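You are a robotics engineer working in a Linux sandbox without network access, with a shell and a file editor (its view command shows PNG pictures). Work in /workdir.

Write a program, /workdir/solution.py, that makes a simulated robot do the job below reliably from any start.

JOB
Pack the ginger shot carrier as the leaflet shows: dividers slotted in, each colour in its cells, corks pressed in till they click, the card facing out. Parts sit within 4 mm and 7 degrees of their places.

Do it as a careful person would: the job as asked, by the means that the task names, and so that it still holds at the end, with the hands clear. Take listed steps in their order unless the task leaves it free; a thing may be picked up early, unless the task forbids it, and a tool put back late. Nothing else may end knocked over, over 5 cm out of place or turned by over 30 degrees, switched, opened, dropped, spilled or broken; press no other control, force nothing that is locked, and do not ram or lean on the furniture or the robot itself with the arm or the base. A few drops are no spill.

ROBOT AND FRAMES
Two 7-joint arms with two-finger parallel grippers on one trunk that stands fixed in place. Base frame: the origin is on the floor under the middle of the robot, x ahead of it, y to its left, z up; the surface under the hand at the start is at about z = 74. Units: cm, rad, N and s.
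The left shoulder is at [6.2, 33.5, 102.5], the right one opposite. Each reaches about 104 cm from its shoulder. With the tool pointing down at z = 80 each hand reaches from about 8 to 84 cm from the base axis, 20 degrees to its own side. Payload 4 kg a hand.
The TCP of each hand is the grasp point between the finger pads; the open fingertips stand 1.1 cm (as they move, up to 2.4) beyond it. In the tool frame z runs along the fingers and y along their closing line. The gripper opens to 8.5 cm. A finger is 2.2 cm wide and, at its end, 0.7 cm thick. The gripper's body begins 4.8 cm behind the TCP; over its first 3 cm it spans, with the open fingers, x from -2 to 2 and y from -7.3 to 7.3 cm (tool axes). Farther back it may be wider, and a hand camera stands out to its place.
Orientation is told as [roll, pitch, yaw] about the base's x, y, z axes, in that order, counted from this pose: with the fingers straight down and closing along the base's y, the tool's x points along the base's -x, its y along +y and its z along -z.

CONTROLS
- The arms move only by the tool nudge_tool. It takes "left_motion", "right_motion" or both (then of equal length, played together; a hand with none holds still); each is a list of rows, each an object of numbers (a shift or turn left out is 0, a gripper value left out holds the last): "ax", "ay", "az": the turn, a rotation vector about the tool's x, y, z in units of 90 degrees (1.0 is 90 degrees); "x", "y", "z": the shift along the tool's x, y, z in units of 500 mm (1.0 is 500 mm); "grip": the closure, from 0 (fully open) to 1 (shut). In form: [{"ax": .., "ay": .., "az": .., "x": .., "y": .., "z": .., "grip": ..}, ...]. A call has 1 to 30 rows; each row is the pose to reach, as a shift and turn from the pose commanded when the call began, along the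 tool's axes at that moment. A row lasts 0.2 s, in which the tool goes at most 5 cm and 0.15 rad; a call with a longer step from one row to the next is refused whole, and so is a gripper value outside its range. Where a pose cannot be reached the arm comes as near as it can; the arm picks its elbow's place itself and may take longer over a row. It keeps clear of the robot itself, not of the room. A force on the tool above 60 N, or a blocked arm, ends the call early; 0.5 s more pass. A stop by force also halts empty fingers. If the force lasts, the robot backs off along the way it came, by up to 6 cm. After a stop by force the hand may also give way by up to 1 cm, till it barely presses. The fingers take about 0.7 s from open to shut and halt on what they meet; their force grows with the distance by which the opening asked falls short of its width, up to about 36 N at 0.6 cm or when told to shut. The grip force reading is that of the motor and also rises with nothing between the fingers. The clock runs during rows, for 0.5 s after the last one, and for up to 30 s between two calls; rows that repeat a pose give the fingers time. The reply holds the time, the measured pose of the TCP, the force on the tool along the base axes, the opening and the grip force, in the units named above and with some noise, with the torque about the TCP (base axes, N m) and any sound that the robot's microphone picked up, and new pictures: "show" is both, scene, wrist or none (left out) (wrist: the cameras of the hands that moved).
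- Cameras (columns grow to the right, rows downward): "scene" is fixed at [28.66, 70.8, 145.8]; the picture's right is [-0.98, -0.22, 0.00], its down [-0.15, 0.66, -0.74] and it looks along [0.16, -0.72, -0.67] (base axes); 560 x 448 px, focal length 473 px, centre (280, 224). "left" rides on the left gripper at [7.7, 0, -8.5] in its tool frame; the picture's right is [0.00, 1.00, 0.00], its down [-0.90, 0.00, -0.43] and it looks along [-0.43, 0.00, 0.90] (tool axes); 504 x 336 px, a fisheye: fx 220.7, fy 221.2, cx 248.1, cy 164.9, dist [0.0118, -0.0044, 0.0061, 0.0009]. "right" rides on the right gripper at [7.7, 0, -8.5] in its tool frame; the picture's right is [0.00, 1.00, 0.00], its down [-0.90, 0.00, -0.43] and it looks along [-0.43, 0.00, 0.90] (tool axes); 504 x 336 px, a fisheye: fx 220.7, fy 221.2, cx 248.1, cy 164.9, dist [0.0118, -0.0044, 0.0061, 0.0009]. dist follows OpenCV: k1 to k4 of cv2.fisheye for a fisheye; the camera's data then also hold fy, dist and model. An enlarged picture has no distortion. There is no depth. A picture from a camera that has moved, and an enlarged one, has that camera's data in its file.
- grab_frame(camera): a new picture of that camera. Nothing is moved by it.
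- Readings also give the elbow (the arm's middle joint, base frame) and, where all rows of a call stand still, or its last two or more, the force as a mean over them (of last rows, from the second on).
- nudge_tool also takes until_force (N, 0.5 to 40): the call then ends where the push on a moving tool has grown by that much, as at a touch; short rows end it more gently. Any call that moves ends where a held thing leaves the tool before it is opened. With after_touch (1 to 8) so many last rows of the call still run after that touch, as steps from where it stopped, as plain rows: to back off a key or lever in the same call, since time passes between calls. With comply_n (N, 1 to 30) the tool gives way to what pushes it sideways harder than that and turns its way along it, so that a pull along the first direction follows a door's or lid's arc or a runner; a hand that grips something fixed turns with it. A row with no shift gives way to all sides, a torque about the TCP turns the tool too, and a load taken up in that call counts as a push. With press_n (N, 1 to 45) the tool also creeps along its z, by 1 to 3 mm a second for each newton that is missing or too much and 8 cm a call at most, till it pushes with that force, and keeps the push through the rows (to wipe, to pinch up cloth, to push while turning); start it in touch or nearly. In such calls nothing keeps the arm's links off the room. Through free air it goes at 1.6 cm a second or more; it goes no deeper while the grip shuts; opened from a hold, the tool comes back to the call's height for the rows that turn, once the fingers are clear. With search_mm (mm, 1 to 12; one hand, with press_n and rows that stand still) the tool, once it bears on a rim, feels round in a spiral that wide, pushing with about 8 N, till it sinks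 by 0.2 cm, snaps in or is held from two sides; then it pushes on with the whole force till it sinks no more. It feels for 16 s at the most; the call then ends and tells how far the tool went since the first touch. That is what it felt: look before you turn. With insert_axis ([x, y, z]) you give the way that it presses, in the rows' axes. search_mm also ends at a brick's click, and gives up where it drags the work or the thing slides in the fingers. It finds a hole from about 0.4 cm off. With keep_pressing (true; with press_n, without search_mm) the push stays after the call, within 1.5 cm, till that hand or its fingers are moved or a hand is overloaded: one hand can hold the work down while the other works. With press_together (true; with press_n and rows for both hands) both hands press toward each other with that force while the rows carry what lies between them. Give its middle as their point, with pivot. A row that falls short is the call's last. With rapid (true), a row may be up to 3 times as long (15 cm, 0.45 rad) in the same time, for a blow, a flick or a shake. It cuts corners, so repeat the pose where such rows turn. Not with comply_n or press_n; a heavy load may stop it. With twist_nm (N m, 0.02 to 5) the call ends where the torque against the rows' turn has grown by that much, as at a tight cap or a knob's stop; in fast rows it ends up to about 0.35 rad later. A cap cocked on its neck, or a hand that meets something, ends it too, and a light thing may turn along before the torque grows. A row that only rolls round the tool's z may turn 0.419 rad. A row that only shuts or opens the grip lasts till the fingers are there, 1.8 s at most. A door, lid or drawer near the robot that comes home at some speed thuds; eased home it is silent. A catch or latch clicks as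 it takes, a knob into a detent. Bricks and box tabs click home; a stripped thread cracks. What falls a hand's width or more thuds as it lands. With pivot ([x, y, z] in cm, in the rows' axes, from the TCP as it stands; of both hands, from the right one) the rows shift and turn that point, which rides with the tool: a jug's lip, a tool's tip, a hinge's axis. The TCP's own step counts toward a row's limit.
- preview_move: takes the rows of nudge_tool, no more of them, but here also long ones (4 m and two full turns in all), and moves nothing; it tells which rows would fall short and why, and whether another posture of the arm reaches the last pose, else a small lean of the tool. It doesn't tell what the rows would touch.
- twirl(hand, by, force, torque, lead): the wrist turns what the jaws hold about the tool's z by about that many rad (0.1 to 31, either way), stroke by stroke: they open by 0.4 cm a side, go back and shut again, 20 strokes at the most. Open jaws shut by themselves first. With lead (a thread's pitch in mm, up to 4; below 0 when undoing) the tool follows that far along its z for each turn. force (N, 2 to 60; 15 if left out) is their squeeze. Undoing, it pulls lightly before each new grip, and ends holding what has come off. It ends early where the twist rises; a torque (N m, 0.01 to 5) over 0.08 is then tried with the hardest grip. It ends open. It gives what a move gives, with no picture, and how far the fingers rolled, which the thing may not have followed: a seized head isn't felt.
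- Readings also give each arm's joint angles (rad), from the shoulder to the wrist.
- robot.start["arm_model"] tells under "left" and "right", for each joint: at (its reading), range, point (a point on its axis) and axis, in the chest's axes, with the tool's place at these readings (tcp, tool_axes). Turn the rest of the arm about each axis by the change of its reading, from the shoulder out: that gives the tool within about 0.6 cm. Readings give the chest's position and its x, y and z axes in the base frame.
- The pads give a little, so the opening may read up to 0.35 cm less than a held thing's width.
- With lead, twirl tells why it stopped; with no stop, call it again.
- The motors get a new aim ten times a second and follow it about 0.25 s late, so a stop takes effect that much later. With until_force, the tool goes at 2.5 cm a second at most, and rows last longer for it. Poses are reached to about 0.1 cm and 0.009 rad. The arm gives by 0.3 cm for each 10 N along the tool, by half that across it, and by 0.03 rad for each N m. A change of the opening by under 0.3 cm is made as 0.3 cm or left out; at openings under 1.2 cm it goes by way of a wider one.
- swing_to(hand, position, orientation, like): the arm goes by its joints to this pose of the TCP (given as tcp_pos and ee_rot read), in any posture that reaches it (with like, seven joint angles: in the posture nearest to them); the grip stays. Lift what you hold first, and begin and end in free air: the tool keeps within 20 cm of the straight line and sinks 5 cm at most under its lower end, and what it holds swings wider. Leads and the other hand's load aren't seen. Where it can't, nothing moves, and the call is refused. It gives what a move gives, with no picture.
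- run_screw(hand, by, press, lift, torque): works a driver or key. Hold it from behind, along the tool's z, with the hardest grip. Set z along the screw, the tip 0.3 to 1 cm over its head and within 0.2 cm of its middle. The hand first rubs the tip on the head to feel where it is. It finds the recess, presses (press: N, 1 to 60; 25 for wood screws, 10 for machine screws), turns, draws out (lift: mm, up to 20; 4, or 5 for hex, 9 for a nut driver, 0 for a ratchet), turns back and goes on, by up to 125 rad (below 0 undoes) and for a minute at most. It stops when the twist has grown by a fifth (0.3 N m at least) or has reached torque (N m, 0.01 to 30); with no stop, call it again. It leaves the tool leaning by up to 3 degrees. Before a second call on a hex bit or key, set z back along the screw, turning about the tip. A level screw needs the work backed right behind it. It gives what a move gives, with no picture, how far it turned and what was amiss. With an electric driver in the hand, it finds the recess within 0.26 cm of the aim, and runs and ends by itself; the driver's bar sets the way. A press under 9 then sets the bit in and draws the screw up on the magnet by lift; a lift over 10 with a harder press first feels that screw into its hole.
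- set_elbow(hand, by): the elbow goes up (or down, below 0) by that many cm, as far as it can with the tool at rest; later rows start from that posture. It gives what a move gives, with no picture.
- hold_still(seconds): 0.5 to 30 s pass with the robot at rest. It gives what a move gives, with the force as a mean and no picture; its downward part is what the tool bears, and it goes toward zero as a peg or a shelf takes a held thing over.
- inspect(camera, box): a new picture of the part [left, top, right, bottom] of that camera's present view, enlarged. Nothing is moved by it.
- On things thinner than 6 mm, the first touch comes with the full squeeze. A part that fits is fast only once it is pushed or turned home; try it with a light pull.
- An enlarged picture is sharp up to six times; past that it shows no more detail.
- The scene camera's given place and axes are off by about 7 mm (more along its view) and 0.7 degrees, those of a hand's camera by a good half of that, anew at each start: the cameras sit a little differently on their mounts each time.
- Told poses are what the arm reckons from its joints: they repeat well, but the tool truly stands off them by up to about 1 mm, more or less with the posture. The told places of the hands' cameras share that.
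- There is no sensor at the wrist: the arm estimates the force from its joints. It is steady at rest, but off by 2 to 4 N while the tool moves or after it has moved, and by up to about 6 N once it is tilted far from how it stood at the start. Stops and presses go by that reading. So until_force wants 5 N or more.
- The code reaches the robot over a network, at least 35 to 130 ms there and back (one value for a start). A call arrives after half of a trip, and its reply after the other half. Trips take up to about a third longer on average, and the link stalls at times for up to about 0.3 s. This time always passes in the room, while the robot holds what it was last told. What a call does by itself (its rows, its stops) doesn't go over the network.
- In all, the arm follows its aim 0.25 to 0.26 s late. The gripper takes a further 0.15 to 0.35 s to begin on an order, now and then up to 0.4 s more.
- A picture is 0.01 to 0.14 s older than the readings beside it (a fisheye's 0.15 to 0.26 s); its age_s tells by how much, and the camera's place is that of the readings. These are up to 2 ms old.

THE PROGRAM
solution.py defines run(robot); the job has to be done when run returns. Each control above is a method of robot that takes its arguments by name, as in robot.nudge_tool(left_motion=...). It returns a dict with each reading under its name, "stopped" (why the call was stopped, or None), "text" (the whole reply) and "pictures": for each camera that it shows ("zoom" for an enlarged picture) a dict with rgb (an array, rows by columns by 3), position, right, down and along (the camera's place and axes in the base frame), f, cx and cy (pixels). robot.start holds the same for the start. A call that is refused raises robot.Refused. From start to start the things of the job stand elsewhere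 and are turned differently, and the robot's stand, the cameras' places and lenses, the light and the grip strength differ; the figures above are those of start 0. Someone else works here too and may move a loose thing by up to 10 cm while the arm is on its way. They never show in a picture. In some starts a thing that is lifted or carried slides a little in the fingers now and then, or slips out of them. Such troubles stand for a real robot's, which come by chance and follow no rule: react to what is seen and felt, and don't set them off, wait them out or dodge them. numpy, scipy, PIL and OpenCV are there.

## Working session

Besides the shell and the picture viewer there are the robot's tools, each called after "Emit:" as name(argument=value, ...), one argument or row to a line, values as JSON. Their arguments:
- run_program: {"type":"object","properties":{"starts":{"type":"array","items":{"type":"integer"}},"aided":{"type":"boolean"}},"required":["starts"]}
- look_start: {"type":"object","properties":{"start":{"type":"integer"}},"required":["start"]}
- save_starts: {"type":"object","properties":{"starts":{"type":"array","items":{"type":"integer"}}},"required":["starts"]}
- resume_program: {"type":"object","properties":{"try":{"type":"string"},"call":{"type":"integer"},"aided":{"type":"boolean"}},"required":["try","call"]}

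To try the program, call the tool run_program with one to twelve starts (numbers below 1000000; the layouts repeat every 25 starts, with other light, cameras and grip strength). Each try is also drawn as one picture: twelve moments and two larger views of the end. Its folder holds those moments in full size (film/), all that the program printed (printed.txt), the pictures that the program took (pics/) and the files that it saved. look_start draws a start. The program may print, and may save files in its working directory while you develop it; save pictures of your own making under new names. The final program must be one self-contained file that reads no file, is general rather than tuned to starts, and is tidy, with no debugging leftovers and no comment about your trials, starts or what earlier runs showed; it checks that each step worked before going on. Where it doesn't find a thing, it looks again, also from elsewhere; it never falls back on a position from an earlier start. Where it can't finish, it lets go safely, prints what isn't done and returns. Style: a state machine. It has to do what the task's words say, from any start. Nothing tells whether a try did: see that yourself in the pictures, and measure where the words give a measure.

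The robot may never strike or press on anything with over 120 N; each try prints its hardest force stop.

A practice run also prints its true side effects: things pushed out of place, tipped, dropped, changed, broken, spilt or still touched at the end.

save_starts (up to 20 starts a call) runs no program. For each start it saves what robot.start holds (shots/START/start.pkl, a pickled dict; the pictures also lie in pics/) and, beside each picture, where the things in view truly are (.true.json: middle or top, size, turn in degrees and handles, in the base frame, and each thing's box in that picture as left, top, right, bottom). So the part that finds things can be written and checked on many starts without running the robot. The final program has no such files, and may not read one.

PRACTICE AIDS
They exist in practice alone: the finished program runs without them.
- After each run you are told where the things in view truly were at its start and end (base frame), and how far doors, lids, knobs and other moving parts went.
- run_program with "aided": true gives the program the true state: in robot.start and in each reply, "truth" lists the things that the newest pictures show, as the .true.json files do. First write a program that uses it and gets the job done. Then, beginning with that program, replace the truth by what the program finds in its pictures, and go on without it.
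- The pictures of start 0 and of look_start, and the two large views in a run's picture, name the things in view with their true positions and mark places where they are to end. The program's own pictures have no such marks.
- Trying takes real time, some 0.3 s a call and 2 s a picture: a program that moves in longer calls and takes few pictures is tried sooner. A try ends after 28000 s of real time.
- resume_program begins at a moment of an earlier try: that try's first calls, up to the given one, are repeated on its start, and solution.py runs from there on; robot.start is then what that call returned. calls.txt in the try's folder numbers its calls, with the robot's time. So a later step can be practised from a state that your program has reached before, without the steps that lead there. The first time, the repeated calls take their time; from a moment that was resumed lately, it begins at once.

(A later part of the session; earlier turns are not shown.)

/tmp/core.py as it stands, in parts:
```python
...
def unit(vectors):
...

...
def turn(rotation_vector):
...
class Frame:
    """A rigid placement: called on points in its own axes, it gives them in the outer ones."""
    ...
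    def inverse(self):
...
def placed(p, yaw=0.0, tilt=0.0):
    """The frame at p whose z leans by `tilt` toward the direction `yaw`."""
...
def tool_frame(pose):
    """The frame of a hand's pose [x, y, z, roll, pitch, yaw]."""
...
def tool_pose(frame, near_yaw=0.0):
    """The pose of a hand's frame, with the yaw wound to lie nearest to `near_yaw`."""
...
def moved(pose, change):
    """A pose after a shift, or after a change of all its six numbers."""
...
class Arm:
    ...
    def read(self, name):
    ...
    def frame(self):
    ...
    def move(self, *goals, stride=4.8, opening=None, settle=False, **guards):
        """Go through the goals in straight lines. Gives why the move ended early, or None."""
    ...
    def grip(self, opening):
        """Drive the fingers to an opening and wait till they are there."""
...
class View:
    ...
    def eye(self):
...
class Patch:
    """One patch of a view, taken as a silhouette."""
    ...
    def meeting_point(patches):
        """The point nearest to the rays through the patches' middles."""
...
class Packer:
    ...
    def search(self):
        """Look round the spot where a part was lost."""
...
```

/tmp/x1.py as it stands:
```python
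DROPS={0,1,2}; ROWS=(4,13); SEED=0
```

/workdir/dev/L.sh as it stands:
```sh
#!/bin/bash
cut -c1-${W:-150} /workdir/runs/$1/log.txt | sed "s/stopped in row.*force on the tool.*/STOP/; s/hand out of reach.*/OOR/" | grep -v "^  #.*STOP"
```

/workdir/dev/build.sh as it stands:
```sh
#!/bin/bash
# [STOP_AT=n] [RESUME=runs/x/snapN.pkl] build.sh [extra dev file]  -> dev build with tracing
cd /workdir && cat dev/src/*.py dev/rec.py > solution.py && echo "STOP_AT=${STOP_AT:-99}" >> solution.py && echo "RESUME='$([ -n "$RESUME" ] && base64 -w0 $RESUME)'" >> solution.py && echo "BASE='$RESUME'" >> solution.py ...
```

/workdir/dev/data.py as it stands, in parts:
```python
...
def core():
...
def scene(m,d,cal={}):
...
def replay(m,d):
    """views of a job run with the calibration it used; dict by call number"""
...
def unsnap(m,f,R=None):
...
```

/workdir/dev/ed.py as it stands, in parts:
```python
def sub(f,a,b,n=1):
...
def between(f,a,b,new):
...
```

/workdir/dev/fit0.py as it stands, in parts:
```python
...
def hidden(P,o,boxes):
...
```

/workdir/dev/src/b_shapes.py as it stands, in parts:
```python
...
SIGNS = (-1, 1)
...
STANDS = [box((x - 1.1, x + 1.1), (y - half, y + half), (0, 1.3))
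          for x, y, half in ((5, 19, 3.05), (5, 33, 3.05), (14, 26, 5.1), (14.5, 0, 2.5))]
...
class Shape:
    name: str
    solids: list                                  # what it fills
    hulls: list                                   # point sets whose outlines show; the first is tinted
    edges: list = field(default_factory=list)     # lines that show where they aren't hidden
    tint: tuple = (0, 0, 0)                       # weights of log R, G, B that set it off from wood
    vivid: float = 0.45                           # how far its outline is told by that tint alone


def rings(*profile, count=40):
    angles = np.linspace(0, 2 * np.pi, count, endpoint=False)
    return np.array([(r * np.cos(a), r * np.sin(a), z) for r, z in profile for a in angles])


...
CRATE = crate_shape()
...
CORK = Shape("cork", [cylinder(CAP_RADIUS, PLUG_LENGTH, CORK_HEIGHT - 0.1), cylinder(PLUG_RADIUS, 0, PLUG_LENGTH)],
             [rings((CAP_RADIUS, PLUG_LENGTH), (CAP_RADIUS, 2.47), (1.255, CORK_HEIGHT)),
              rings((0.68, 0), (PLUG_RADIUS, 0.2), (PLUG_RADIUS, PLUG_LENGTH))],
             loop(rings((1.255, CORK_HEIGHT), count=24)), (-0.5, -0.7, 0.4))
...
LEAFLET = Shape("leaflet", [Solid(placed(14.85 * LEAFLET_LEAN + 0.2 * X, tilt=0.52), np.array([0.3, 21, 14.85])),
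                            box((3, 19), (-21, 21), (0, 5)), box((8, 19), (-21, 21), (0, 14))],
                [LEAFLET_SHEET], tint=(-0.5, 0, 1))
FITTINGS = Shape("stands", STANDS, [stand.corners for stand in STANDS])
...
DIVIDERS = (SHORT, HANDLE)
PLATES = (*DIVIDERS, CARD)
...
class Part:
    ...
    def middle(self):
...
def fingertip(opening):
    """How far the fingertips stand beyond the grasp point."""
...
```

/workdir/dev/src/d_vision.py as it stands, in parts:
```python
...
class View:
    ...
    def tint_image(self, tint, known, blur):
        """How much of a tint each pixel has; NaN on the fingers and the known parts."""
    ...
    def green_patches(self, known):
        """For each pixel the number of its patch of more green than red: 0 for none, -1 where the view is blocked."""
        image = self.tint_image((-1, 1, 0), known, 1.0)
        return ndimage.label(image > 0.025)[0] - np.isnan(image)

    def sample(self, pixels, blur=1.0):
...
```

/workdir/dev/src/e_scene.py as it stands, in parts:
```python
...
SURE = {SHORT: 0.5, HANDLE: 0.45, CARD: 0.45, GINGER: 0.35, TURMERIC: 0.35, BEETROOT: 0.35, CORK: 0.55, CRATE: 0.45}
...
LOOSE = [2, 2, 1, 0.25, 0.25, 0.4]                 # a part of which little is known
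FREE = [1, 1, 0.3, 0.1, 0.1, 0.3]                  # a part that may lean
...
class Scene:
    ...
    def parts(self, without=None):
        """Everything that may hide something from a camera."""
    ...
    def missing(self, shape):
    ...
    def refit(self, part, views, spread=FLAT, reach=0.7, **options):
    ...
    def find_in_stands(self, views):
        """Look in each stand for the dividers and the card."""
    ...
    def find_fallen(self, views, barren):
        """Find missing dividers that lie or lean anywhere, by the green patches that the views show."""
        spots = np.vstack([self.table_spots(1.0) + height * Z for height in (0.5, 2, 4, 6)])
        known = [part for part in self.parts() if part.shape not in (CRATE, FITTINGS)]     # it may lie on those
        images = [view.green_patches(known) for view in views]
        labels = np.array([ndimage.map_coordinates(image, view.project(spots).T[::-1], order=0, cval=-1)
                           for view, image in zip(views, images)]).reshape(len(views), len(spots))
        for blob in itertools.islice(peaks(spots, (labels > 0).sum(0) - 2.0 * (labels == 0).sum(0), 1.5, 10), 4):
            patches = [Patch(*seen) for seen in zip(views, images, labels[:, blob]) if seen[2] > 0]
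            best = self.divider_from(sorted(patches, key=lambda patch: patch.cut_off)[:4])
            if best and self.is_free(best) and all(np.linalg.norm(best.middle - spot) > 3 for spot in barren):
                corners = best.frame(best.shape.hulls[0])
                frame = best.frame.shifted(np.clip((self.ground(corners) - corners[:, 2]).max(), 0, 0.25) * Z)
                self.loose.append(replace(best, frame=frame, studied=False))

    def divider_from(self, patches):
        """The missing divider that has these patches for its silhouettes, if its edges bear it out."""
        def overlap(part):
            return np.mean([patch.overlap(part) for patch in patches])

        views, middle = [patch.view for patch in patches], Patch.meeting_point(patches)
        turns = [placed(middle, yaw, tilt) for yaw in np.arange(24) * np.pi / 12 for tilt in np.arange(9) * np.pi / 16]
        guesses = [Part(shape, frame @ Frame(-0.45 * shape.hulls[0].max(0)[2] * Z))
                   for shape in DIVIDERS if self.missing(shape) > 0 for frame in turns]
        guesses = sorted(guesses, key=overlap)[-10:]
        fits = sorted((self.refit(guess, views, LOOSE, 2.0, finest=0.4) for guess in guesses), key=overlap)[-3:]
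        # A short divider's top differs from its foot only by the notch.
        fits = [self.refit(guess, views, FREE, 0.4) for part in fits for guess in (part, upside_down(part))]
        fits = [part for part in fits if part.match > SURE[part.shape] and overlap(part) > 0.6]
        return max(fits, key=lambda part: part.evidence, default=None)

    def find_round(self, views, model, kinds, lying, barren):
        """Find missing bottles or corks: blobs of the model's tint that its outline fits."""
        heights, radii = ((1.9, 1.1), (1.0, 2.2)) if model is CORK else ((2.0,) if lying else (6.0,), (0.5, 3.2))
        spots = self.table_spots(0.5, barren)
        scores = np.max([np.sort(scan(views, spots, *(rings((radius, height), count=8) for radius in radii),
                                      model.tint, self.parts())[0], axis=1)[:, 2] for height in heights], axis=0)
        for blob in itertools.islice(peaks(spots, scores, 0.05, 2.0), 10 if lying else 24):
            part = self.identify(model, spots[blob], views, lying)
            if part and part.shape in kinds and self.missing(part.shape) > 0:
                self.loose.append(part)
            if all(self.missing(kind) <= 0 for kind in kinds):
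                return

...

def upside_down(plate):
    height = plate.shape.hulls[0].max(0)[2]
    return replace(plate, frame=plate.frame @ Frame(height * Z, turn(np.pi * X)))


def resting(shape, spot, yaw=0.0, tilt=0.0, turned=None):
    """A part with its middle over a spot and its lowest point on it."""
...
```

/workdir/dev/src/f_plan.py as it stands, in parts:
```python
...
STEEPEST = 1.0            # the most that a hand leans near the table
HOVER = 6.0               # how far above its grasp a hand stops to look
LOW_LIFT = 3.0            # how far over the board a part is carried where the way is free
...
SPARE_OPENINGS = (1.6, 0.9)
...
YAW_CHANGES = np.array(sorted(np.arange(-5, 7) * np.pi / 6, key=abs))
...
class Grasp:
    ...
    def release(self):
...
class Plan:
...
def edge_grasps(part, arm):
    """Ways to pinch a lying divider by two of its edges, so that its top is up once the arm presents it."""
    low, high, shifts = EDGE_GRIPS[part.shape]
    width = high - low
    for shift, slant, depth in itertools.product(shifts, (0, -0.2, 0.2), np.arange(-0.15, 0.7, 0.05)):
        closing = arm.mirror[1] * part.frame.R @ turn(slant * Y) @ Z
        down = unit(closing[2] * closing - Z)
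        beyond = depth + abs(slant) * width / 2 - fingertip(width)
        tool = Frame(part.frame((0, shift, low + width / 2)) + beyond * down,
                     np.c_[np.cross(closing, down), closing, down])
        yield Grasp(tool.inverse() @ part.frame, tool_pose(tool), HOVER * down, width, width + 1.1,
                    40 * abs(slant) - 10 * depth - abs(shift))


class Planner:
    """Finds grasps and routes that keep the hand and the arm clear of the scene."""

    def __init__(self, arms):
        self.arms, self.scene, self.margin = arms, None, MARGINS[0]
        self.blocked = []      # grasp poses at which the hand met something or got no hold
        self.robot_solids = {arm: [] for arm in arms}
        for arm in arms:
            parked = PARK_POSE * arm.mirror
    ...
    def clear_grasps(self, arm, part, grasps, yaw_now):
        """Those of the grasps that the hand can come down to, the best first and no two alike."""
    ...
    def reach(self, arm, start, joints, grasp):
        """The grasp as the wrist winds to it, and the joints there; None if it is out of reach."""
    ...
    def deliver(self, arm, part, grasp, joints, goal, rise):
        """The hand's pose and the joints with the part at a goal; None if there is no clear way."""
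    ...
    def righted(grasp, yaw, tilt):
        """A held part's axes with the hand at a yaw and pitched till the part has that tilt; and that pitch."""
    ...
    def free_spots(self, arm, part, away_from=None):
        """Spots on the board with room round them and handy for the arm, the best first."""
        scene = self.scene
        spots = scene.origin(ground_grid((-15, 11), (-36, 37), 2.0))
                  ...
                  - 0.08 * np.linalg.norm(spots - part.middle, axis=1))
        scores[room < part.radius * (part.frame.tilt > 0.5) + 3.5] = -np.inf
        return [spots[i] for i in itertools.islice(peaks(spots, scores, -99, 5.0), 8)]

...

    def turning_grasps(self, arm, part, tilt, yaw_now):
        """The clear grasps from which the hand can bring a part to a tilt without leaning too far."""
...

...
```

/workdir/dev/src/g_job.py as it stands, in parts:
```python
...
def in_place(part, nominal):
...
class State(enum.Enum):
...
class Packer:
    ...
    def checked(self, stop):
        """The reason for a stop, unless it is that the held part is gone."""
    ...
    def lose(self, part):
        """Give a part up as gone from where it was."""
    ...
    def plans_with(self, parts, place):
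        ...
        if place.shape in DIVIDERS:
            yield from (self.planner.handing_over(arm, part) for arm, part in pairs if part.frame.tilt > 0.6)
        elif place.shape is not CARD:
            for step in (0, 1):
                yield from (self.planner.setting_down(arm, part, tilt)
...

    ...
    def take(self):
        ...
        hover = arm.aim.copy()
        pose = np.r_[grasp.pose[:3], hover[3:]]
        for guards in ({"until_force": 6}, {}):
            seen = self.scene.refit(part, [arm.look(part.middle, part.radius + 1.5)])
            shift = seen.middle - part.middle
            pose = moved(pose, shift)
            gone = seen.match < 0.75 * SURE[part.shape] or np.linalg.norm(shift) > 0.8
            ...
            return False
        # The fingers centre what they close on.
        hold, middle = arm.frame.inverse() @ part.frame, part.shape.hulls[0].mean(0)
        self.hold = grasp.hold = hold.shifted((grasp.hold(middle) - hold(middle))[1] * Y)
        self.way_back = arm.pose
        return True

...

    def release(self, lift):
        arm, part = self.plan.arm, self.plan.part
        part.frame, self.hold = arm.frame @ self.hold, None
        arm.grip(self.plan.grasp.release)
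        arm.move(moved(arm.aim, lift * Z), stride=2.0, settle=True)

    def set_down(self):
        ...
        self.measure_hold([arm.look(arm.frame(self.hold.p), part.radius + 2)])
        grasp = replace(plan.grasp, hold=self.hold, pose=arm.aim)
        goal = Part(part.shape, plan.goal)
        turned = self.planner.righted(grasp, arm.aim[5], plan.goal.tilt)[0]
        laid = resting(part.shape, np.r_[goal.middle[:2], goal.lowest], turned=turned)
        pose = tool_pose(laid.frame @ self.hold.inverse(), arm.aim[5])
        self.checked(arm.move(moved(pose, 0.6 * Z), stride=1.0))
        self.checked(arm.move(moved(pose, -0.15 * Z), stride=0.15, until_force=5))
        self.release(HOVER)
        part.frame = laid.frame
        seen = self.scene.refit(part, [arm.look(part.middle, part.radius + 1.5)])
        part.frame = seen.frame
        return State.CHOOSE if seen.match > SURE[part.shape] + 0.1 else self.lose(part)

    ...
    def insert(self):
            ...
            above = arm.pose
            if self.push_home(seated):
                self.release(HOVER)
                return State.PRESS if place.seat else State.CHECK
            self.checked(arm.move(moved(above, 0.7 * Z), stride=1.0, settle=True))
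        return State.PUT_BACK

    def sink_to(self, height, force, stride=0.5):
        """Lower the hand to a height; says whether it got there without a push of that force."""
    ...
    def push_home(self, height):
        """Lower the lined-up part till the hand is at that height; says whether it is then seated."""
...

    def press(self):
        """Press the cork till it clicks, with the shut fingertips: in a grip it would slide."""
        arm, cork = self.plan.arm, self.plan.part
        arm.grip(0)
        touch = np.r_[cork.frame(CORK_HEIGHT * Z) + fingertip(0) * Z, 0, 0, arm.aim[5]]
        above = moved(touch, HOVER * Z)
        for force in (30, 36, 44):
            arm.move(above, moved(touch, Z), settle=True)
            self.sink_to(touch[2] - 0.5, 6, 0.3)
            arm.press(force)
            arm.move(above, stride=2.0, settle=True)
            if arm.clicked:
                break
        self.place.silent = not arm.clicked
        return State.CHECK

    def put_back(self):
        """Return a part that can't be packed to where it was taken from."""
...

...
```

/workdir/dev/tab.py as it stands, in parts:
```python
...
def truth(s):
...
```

View /workdir/view/a.png

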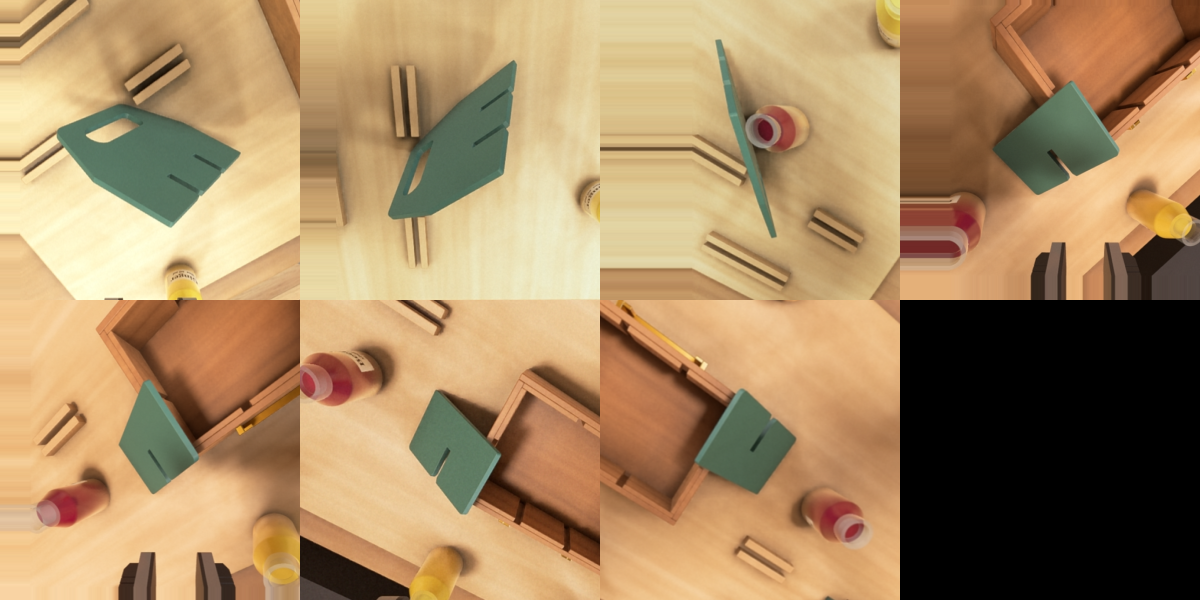

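```bash
cd /workdir/dev && cat ed.py && cat fall_all.sh && cp -r src /tmp/src_033 && cat > /tmp/t2.py <<'E'
import glob,re,numpy as np
D={}
for f in glob.glob('/workdir/runs/03[0123]*/log.txt'):
    L=open(f).read().splitlines()
    for i,l in enumerate(L):
        m=re.match(r'== choose->GRASP.*?\[(\d+)\]',l)
        if m: k=int(m[1])
        if l.startswith('== insert->CHECK') and k<9:
            a=[x for x in L[i-3:i] if 'move#' in x][-1]; D.setdefault(min(k,3),[]).append(float(re.search(r' e\[([^\]]*)\]',a)[1].split()[2]))
for k,v in D.items(): print(k,np.sort(v)[[0,1,2,len(v)//2,-3,-2,-1]])
E
./P /tmp/t2.py
```

```text
def sub(f,a,b,n=1):
    f='/workdir/dev/src/'+f if '/' not in f else f
    s=open(f).read(); assert a in s,(f,a); open(f,'w').write(s.replace(a,b,n))
def between(f,a,b,new):
    f='/workdir/dev/src/'+f
    s=open(f).read(); i=s.index(a); j=s.index(b,i+1) if b else len(s); open(f,'w').write(s[:i]+new+s[j:])
(for a in "158 164" "164 170" "170 202" "202 230" "230 261" "268 299"; do ./P fallen.py 023_start23 150 $a | cut -c1-150 | grep -v "^short divider \[48.0"; done) > /tmp/o1 2>&1 & (for a in "158 164" "164 195" "195 223" "223 254"; do ./P fallen.py 021_start23 150 $a | cut -c1-150| grep -v "^short divider \[48.0"; done) > /tmp/o2 2>&1; wait; cat /tmp/o1 /tmp/o2
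0 [0.66 0.7  0.7  0.77 0.83 0.84 0.88]
1 [0.65 0.67 0.68 0.73 0.84 0.89 1.  ]
2 [0.55 0.55 0.55 0.75 0.93 0.93 1.3 ]
3 [0.81 0.81 0.82 0.89 0.96 0.96 0.96]
```

```bash
cd /workdir/dev && cat > /tmp/e.py <<'E'
from ed import *
# --- press a jammed divider
sub('g_job.py','''            if self.push_home(seated):
                self.release(HOVER)
                return State.PRESS if place.seat else State.CHECK
''','''            if self.push_home(seated):
                proud = place.shape in DIVIDERS and arm.pose[2] > seated + 0.2
                self.release()
                return State.PRESS if place.seat or proud else State.CHECK
''')
between('g_job.py','    def press(self):','    def put_back','''    def press(self):
        """Press the part home with the shut fingertips, a cork till it clicks: in a grip it would slide."""
        arm, part, place = self.plan.arm, self.plan.part, self.place
        arm.grip(0)
        touch = np.r_[part.frame(part.shape.height * Z) + fingertip(0) * Z, 0, 0, arm.aim[5]]
        above = moved(touch, HOVER * Z)
        for force in (30, 36, 44) if place.seat else (20,):
            arm.move(above, moved(touch, Z), settle=True)
            self.sink_to(touch[2] - 0.5, 6, 0.3)
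            arm.press(force)
            arm.move(above, stride=2.0, settle=True)
            if arm.clicked:
                break
        place.silent = part.shape is CORK and not arm.clicked
        return State.CHECK

''')
sub('b_shapes.py','''is told by that tint alone

''','''is told by that tint alone

    @property
    def height(self):
        return max(hull[:, 2].max() for hull in self.hulls)

''')
sub('e_scene.py','''    height = plate.shape.hulls[0].max(0)[2]
    return replace(plate, frame=plate.frame @ Frame(height * Z, turn(np.pi * X)))''','''    return replace(plate, frame=plate.frame @ Frame(plate.shape.height * Z, turn(np.pi * X)))''')
# --- release
sub('g_job.py','''    def release(self, lift):
        arm, part = self.plan.arm, self.plan.part
        part.frame, self.hold = arm.frame @ self.hold, None
        arm.grip(self.plan.grasp.release)
        arm.move(moved(arm.aim, lift * Z), stride=2.0, settle=True)
''','''    def release(self, way_out=Z):
        arm, part = self.plan.arm, self.plan.part
        part.frame, self.hold = arm.frame @ self.hold, None
        arm.grip(self.plan.grasp.release)
        arm.move(moved(arm.aim, HOVER * way_out), stride=2.0, settle=True)
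''')
between('g_job.py','''        grasp = replace(plan.grasp, hold=self.hold, pose=arm.aim)''','''        part.frame = laid.frame
''','''        grasp = replace(plan.grasp, hold=self.hold, pose=arm.aim)
        goal = Part(part.shape, plan.goal)
        turned = part.frame.R if part.shape in PLATES else self.planner.righted(grasp, arm.aim[5], plan.goal.tilt)[0]
        laid = resting(part.shape, np.r_[goal.middle[:2], goal.lowest], turned=turned)
        pose = tool_pose(laid.frame @ self.hold.inverse(), arm.aim[5])
        self.checked(arm.move(moved(pose, 0.6 * Z), stride=1.0))
        self.checked(arm.move(moved(pose, -0.15 * Z), stride=0.15, until_force=5))
        if part.shape in PLATES:
            self.release(-arm.frame.R[:, 2])
            return self.lose(part)
        self.release()
''')
sub('g_job.py','self.release(HOVER)','self.release()',9)
sub('g_job.py','''if part.frame.tilt > 0.6)
''','''if part.frame.tilt > 0.6)
            yield from (self.planner.laying_flat(arm, part) for arm, part in pairs if part.frame.tilt > 0.6)
''')
# --- grasps
sub('f_plan.py','''        down = unit(closing[2] * closing - Z)
''','''        down = np.cross(part.frame.R[:, 1], closing)
        down *= -np.sign(down[2])
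''')
sub('f_plan.py','''class Planner:''','''def corner_grasps(part):
    """Ways to take a steep divider by its faces, whichever of its corners is up."""
    normal, width = part.frame.R[:, 0], 2 * part.shape.hulls[0].max(0)[0]
    corners = np.unique(part.shape.hulls[0] * (0, 1, 1), axis=0) @ part.frame.R.T + part.frame.p - part.middle
    for side, swing, spare in itertools.product(SIGNS, (0, -0.35, 0.35), SPARE_OPENINGS):
        closing, down = side * normal, turn(swing * normal) @ unit(normal[2] * normal - Z)
        heights = -corners @ down
        for corner, height in zip(corners, heights):
            if height > max(2.9, heights.max() - 2):
                tool = Frame(part.middle + (1 - 2.8 / height) * corner - fingertip(width) * down,
                             np.c_[np.cross(closing, down), closing, down])
                yield Grasp(tool.inverse() @ part.frame, tool_pose(tool), HOVER * down, width, width + spare,
                            3 * abs(swing) + 0.3 * (spare < 1))


class Planner:''')
sub('f_plan.py','''    def turning_grasps(self''','''    def laying_flat(self, arm, part):
        """A plan that leans a divider so far over a free spot that it sinks flat there."""
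        spots = self.free_spots(arm, part)
        for grasp in itertools.islice(self.clear_grasps(arm, part, corner_grasps(part), arm.aim[5]), 8):
            reached = self.reach(arm, arm.aim, arm.joints, grasp)
            if not reached:
                continue
            grasp, joints = reached
            for spot, change, side in itertools.product(spots, YAW_CHANGES, SIGNS):
                hand = tool_frame(np.array([0, 0, 0, side * TIPPING, 0, grasp.pose[5] + change]))
                laid = resting(part.shape, spot + 0.05 * Z, turned=hand.R @ grasp.hold.R)
                if end := self.deliver(arm, part, grasp, joints, laid.frame, 2.0):
                    return Plan(arm, part, grasp, laid.frame, end[0][5], False)
        return None

    def turning_grasps(self''')
sub('f_plan.py','''HOVER = 6.0 ''','''TIPPING = 0.7             # the lean at which a divider is let go to lie flat
HOVER = 6.0 ''')
sub('f_plan.py','''scores[room < part.radius * (part.frame.tilt > 0.5) + 3.5] = -np.inf''','''scores[room < min(part.radius * (part.frame.tilt > 0.5) + 3.5, 9.5)] = -np.inf''')
# --- search
sub('e_scene.py','''        turns = [placed(middle, yaw, tilt) for yaw in np.arange(24) * np.pi / 12 for tilt in np.arange(9) * np.pi / 16]
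        guesses = [Part(shape, frame @ Frame(-0.45 * shape.hulls[0].max(0)[2] * Z))
                   for shape in DIVIDERS if self.missing(shape) > 0 for frame in turns]
        guesses = sorted(guesses, key=overlap)[-10:]
''','''        turns = [placed(middle, yaw, tilt) @ Frame(R=turn(spin * X)) for yaw in np.arange(24) * np.pi / 12
                 for tilt in np.arange(9) * np.pi / 16 for spin in np.arange(6 if tilt < 1.3 else 1) * np.pi / 6]
        guesses = [Part(shape, frame @ Frame(-0.45 * shape.height * Z))
                   for shape in DIVIDERS if self.missing(shape) > 0 for frame in turns]
        guesses = sorted(guesses, key=overlap)[-12:]
''')
sub('e_scene.py','''        known = [part for part in self.parts() if part.shape not in (CRATE, FITTINGS)]     # it may lie on those
        images = [view.green_patches(known) for view in views]
''','''        images = [view.green_patches(self.parts()) for view in views]
''')
sub('d_vision.py','''        """For each pixel the number of its patch of more green than red: 0 for none, -1 where the view is blocked."""
        image = self.tint_image((-1, 1, 0), known, 1.0)
        return ndimage.label(image > 0.025)[0] - np.isnan(image)
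''','''        """For each pixel the number of its patch of more green than red: 0 for none, -1 where it may be hidden."""
        green = self.tint_image((-1, 1, 0), [part for part in known if part.shape in (*DIVIDERS, LEAFLET)], 1.0) > 0.025
        return ndimage.label(green)[0] - (np.isnan(self.tint_image((-1, 1, 0), known, 1.0)) & ~green)
''')
E
./P /tmp/e.py && cat > falls.py <<'E'
"""falls.py : detection of fallen dividers on recorded cases"""
from data import *
import time
m=core()
CASES=[('023_start23',150,[(158,164),(164,170),(170,202),(268,299)]),('021_start23',150,[(158,164),(164,195)]),
('032_start7',257,[(263,273),(273,304),(304,329)]),('032_start11',77,[(84,94),(94,100),(100,131),(131,156)]),
('032_start2',77,[(87,94),(94,125),(125,132)]),('032_start17',68,[(84,115),(143,149)]),('033_start23',187,[(174,181),(181,187),(259,265),(265,297)]),('032_start7',120,[(127,137),(137,145)])]
class R: pass
for run,snap,spans in CASES[int(sys.argv[1])::2]:
  d='/workdir/runs/'+run; arms,V,fits,crate=replay(m,d)
  for lo,hi in spans:
    S=unsnap(m,d+f'/snap{snap}.pkl',R()).scene
    S.loose=[p for p in S.loose if p.shape not in m.DIVIDERS]
    vs=[v for n,v in V.items() if lo<n<=hi]
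    for st in m.STANDS[:2]:
        c=S.origin(st.frame.p*[1,1,0])
        T=[t for v in V.values() if v.n>lo and v.truth for t in (v.truth['things'] if isinstance(v.truth,dict) else v.truth)]
    t=time.process_time(); S.find_in_stands(vs); k=len(S.loose)
    if not any(p.shape is m.HANDLE for p in S.loose) and run.endswith(('2','17','11')): S.loose.append(m.Part(m.HANDLE,S.origin@m.Frame((14,26,0)))); k+=1
    S.find_fallen(vs,()); s=f'{run} {lo}-{hi} {time.process_time()-t:.1f}s'
    T=[t for v in vs if v.truth for t in (v.truth['things'] if isinstance(v.truth,dict) else v.truth) if 'divider' in t['name']]
    for p in S.loose[k:]:
        c=p.frame(p.shape.height/2*m.Z); t=min(T,key=lambda t:np.linalg.norm(c-t['centre']))
        s+=f" | {p.shape.name[:4]} err{(c-t['centre']).round(2)} T{np.degrees(p.frame.tilt):.0f}/{t['tilt']} m{p.match:.2f} {t['name'][:4]}"
    print(s,flush=True)
E
(./P falls.py 0 > /tmp/o1 2>&1 & ./P falls.py 1 > /tmp/o2 2>&1; wait; cat /tmp/o1 /tmp/o2 | cut -c1-200)
```

```text
023_start23 158-164 1.6s | hand err[ 0.08 -0.05 -0.07] T20/21 m0.62 hand
023_start23 164-170 1.5s | hand err[ 0.06 -0.1  -0.  ] T20/21 m0.55 hand
023_start23 170-202 1.5s
023_start23 268-299 2.3s | hand err[ 0.07 -0.07 -0.16] T21/21 m0.60 hand
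032_start7 263-273 1.3s
032_start7 273-304 2.0s | hand err[ 0.04 -0.04  0.01] T114/114 m0.69 hand
032_start7 304-329 2.1s | hand err[ 0.   -0.04  0.03] T114/114 m0.73 hand
032_start2 87-94 1.1s
032_start2 94-125 1.5s | shor err[-0.56 -0.36  0.  ] T13/180 m0.68 shor
032_start2 125-132 1.6s | shor err[ 0.08  0.04 -0.07] T179/180 m0.61 shor
033_start23 174-181 1.9s | hand err[ 0.   -0.01 -0.04] T66/66 m0.61 hand
033_start23 181-187 4.7s
033_start23 259-265 2.6s
033_start23 265-297 4.2s
021_start23 158-164 1.4s | hand err[-0.01 -0.09 -0.04] T90/90 m0.66 hand
021_start23 164-195 1.7s | hand err[-0.05 -0.11 -0.14] T90/90 m0.79 hand
032_start11 84-94 1.7s | shor err[-0.08 -0.06  0.23] T90/90 m0.83 shor
032_start11 94-100 1.8s | shor err[-0.07 -0.07  0.2 ] T90/90 m0.75 shor
032_start11 100-131 2.5s | shor err[-0.06 -0.11  0.24] T90/90 m0.77 shor
032_start11 131-156 2.2s
032_start17 84-115 1.6s
032_start17 143-149 1.4s
032_start7 127-137 2.8s | shor err[-0.04 -0.06  0.02] T106/106 m0.73 shor
032_start7 137-145 3.3s | shor err[-0.05 -0.06  0.01] T106/106 m0.73 shor | shor err[-0.14 -4.62 -0.9 ] T90/0 m0.68 hand
```

```bash
cd /workdir/dev && cat > /tmp/e.py <<'E'
from ed import *
between('e_scene.py','    def divider_from','    def find_round','''    def divider_from(self, patches):
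        """The missing divider that has these patches for its silhouettes, if its edges bear it out."""
        def overlap(part):
            return np.mean([patch.overlap(part) for patch in patches])

        def improved(part):
            for step, change in itertools.product((1, 1, 0.5, 0.5, 0.25), np.eye(6)):
                part = max([part] + [nudged(part, s * step * change * np.repeat([0.6, 0.12], 3)) for s in SIGNS],
                           key=overlap)
            return part

        views, middle = [patch.view for patch in patches], Patch.meeting_point(patches)
        turns = [placed(middle, yaw, tilt) @ Frame(R=turn(spin * X)) for yaw in np.arange(24) * np.pi / 12
                 for tilt in np.arange(9) * np.pi / 16 for spin in np.arange(6 if tilt < 1.3 else 1) * np.pi / 6]
        guesses = [Part(shape, frame @ Frame(-0.45 * shape.height * Z))
                   for shape in DIVIDERS if self.missing(shape) > 0 for frame in turns]
        guesses = sorted(map(improved, sorted(guesses, key=overlap)[-24:]), key=overlap)[-5:]
        fits = sorted((self.refit(guess, views, LOOSE, 1.0, finest=0.3) for guess in guesses), key=overlap)[-3:]
        # A short divider's top differs from its foot only by the notch.
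        fits = [self.refit(guess, views, FREE, 0.4) for part in fits for guess in (part, upside_down(part))]
        fits = [part for part in fits if part.match > SURE[part.shape] and overlap(part) > 0.6]
        return max(fits, key=lambda part: part.evidence, default=None)

''')
sub('e_scene.py','''def upside_down(plate):''','''def nudged(part, change):
    """A part after a shift along and a turn about its own axes, through its middle."""
    middle = Frame(part.shape.hulls[0].mean(0))
    return replace(part, frame=part.frame @ middle @ Frame(change[:3], turn(change[3:])) @ middle.inverse())


def upside_down(plate):''')
sub('e_scene.py','''    return replace(plate, frame=plate.frame @ Frame(plate.shape.height * Z, turn(np.pi * X)))''','''    return nudged(plate, np.pi * np.eye(6)[3])''')
E
./P /tmp/e.py; (./P falls.py 0 > /tmp/o1 2>&1 & ./P falls.py 1 > /tmp/o2 2>&1; wait; cat /tmp/o1 /tmp/o2 | cut -c1-200)
```

```text
023_start23 158-164 1.5s | hand err[ 0.08 -0.05 -0.07] T20/21 m0.62 hand
023_start23 164-170 1.5s | hand err[ 0.06 -0.1  -0.  ] T20/21 m0.54 hand
023_start23 170-202 1.5s
023_start23 268-299 2.3s | hand err[ 0.06 -0.07 -0.14] T21/21 m0.60 hand
032_start7 263-273 1.4s | hand err[ 0.53  0.5  -1.73] T30/114 m0.48 hand
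032_start7 273-304 2.1s | hand err[ 0.04 -0.04  0.01] T114/114 m0.69 hand
032_start7 304-329 1.9s | hand err[ 0.   -0.04  0.03] T114/114 m0.73 hand
032_start2 87-94 1.1s
032_start2 94-125 1.6s | shor err[-0.59 -0.37  0.01] T14/180 m0.63 shor
032_start2 125-132 1.4s | shor err[ 0.08  0.04 -0.07] T179/180 m0.61 shor
033_start23 174-181 1.6s | hand err[ 0.   -0.01 -0.04] T66/66 m0.61 hand
033_start23 181-187 1.6s | hand err[ 0.03 -0.03 -0.  ] T66/66 m0.51 hand
033_start23 259-265 2.4s
033_start23 265-297 3.6s
021_start23 158-164 1.5s | hand err[-0.01 -0.09 -0.04] T90/90 m0.66 hand
021_start23 164-195 1.9s | hand err[-0.05 -0.11 -0.14] T90/90 m0.79 hand
032_start11 84-94 1.6s | shor err[-0.08 -0.06  0.23] T90/90 m0.83 shor
032_start11 94-100 1.5s | shor err[-0.07 -0.07  0.19] T90/90 m0.75 shor
032_start11 100-131 2.3s | shor err[-0.06 -0.11  0.24] T90/90 m0.77 shor
032_start11 131-156 2.0s
032_start17 84-115 1.6s
032_start17 143-149 1.3s | shor err[-0.05 -0.02 -0.02] T179/180 m0.68 shor
032_start7 127-137 2.7s | shor err[-0.04 -0.06  0.02] T106/106 m0.73 shor
032_start7 137-145 3.1s | shor err[-0.05 -0.06  0.01] T106/106 m0.73 shor | shor err[-0.14 -4.62 -0.9 ] T90/0 m0.69 hand
```

```bash
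cd /workdir/dev && cat > /tmp/e.py <<'E'
from ed import *
between('g_job.py','''            if seen.match > (0.8 if doubt else 1) * SURE[part.shape] and in_place(seen, nominal):''','    def finish','''            found = seen.match > (0.8 if doubt else 1) * SURE[part.shape]
            if found and in_place(seen, nominal):
                part.frame = Frame(np.r_[seen.frame.p[:2], nominal.p[2]], nominal.R)
                scene.loose.remove(part)
                scene.packed.append(part)
                place.part = part
                return State.CHOOSE
        part.frame = seen.frame
        return State.CHOOSE if found else self.lose(part)

''')
E
./P /tmp/e.py; cd /workdir; STOP_AT=3 RESUME=runs/033_start23/snap187.pkl dev/build.sh
```

```text
2082 solution.py
```

Emit:
resume_program(
  try="033_start23",
  call=187,
  aided=true,
)

```text
start 23: the program ran to its end; ended at 354 s after 56 calls; force stops 0; side effects: none; picture: runs/034_start23/film.png
truly, at the start (base frame, cm): short divider middle [53.0, 39.0, 78.1], turned -90.0 degrees; short divider middle [53.0, 25.0, 78.1], turned -90.0 degrees; handle divider middle [62.0, 32.0, 81.2], turned -90.0 degrees; ginger shot bottle middle [31.4, -30.8, 79.6], turned 162.0 degrees; ginger shot bottle middle [37.2, 29.5, 79.6], turned 21.0 degrees; turmeric shot bottle middle [38.1, -33.7, 79.6], turned -18.0 degrees; turmeric shot bottle middle [30.2, 11.9, 79.6], turned 88.0 degrees; beetroot shot bottle middle [36.6, 3.3, 79.6], turned 6.0 degrees; beetroot shot bottle middle [51.1, -33.2, 79.6], turned -42.0 degrees; label card middle [62.5, 6.0, 77.6], turned -90.0 degrees; cork stopper middle [37.9, -8.4, 76.3], turned -161.0 degrees; cork stopper middle [65.6, -26.7, 76.4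], turned 134.0 degrees; cork stopper middle [47.6, -15.4, 76.3], turned -123.0 degrees; cork stopper middle [34.1, -23.6, 76.3], turned 99.0 degrees; cork stopper middle [54.3, -22.2, 76.3], turned 109.0 degrees; cork stopper middle [73.0, -34.0, 75.3], turned -91.0 degrees
truly, at the end (base frame, cm): short divider middle [48.0, 8.5, 78.7], turned 180.0 degrees; short divider middle [48.1, 3.4, 78.7], turned 0.0 degrees; handle divider middle [48.1, 6.0, 81.8], turned 90.0 degrees; ginger shot bottle middle [31.4, -30.8, 79.6], turned 162.0 degrees; ginger shot bottle middle [37.2, 29.5, 79.6], turned 21.0 degrees; turmeric shot bottle middle [38.1, -33.7, 79.6], turned -18.0 degrees; turmeric shot bottle middle [30.2, 11.9, 79.6], turned 88.0 degrees; beetroot shot bottle middle [36.6, 3.3, 79.6], turned 6.0 degrees; beetroot shot bottle middle [51.1, -33.2, 79.6], turned -42.0 degrees; label card middle [62.5, 6.0, 77.6], turned -90.0 degrees; cork stopper middle [37.9, -8.4, 76.3], turned -161.0 degrees; cork stopper middle [65.6, -26.7, 76.4], turned 134.0 degrees; cork stopper middle [47.6, -15.4, 76.3], turned -123.0 degrees; cork stopper middle [34.1, -23.6, 76.3], turned 99.0 degrees; cork stopper middle [54.3, -22.2, 76.3], turned 109.0 degrees; cork stopper middle [73.0, -34.0, 75.3], turned -91.0 degrees
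Not done: ginger bottle, ginger bottle, turmeric bottle, turmeric bottle, beetroot bottle, beetroot bottle, cork, cork, cork, cork, cork, cork, card
```

```bash
cd /workdir/dev && W=150 ./L.sh $(ls ../runs | tail -1) | tail -28
```

```text
== choose->GRASP #187 t256 cpu0.1 [2] left hand[54.23 19.47 79.1 ] T65.9 m0.51 grasp[50.38 17.51 83.23  0.43  0.19  1.87] o2.5 packs=False HAND-OVER
   fit#189 hand[54.27 19.44 79.1 ] T65.9 m0.47 |err[ 0.07 -0.06 -0.  ] T66 d[ 0.04 -0.02 -0.  ] rot[-0.    0.    1.19]
   fit#191 hand[54.19 19.51 79.1 ] T65.9 m0.58 |err[-0.01  0.01 -0.  ] T66 d[-0.08  0.07 -0.  ] rot[ 0.   0.  -1.6]
   grip#193 0.00 -> 1.39 f33.4
== grasp->HAND_OVER #193 t265 cpu0.1 
   fit#197 hand[43.49 -5.25 93.01] T0.6 m0.65 |err[ 0.09 -0.05  0.01] T1 d[-0.04 -0.09 -0.02] rot[ 0.5  -0.06  0.24]
   fit#199 hand[43.32 -5.35 93.01] T0.6 m0.54 |err[-0.08 -0.15  0.01] T1 d[-0.17 -0.1  -0.  ] rot[ 0.01 -0.01 -0.9 ]
   fit#201 hand[43.37 -5.33 93.01] T0.6 m0.59 |err[-0.03 -0.13  0.01] T1 d[ 0.05  0.02 -0.  ] rot[ 0.01 -0.01 -0.96]
   grip#203 0.00 -> 0.48 f31.6
   grip#204 2.55 -> 2.59 f0.0
== hand_over->CARRY #206 t292 cpu0.3 
== carry->INSERT #208 t301 cpu0.1 
   fit#209 hand[48.02  5.89 89.01] T0.0 m0.80 |err[-0.08 -0.11 -0.09] T0 d[-0.03  0.02 -0.11] rot[ 0.03  0.01 -0.06]
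   fit#209 crat[47.97  5.86 77.74] T0.0 m0.67 d[-0.01 -0.03  0.06] rot[-0.   -0.   -0.16]
   fit#221 hand[47.98  5.84 88.42] T0.1 m0.83 |err[-0.02 -0.06 -0.08] T0 d[-0.02  0.01 -0.1 ] rot[ 0.07 -0.06 -0.06]
   fit#221 crat[47.98  5.9  77.73] T0.0 m0.66 d[0.01 0.04 0.05] rot[ 0.   -0.    0.11]
   fit#227 hand[47.98  5.92 88.4 ] T0.1 m0.81 |err[-0.02 -0.08 -0.1 ] T0 d[-0.02  0.   -0.07] rot[ 0.12 -0.04 -0.07]
   fit#227 crat[47.97  5.9  77.74] T0.0 m0.68 d[-0.01 -0.    0.05] rot[-0.   -0.   -0.05]
   move#229 e[0.   0.   0.01 0.   0.   0.  ] F[1.4 2.3 0.1] M[-0.26  0.19  0.15] o0.48 None
   fit#230 hand[47.98  5.91 86.  ] T0.8 m0.80 |err[-0.02 -0.09  0.1 ] T0 d[-0.02 -0.    0.11] rot[ 1.42 -0.06 -0.08]
   move#232 e[ 0.04  0.04 -0.06  0.    0.    0.  ] F[0.6 1.5 2.1] M[-0.15 -0.12  0.07] o0.48 None
   move#233 e[0.08 0.   0.88 0.   0.   0.  ] F[ 0.6  2.1 -0.4] M[-0.33  0.08  0.14] o0.48 STOP
   grip#234 1.40 -> 1.39 f0.0
== insert->CHECK #235 t335 cpu0.6 
   fit#238 hand[48.09  5.96 81.74] T0.3 m0.64 |err[-0.01 -0.04 -0.06] T0 d[-0.02 -0.08  0.03] rot[0.45 0.03 0.2 ]
== check->CHOOSE #242 t350 cpu0.3 
== finish->DONE #243 t354 cpu0.0 
```

```bash
cd /workdir/dev && cat > /tmp/e.py <<'E'
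from ed import *
sub('g_job.py','''        pose = np.r_[grasp.pose[:3], hover[3:]]
''','''        pose = np.r_[grasp.pose[:3], hover[3:]]
        contact = grasp.hold.inverse()(fingertip(grasp.width) * Z)      # in the part's axes
''')
sub('g_job.py','''            shift = seen.middle - part.middle
''','''            shift = seen.frame(contact) - part.frame(contact)
''')
between('g_job.py','''        # The fingers centre what they close on.''','''        self.way_back = arm.pose
''','''        # The fingers centre and square what they close on.
        hold = arm.frame.inverse() @ part.frame
        squared = turn(np.cross(hold.R @ grasp.hold.R[1], Y)) @ hold.R
        self.hold = grasp.hold = Frame(hold(contact) * (1, 0, 1) - squared @ contact, squared)
''')
E
./P /tmp/e.py; cd /workdir; STOP_AT=3 dev/build.sh dev/x_slip.py /tmp/x1.py
```

```text
2110 solution.py
```

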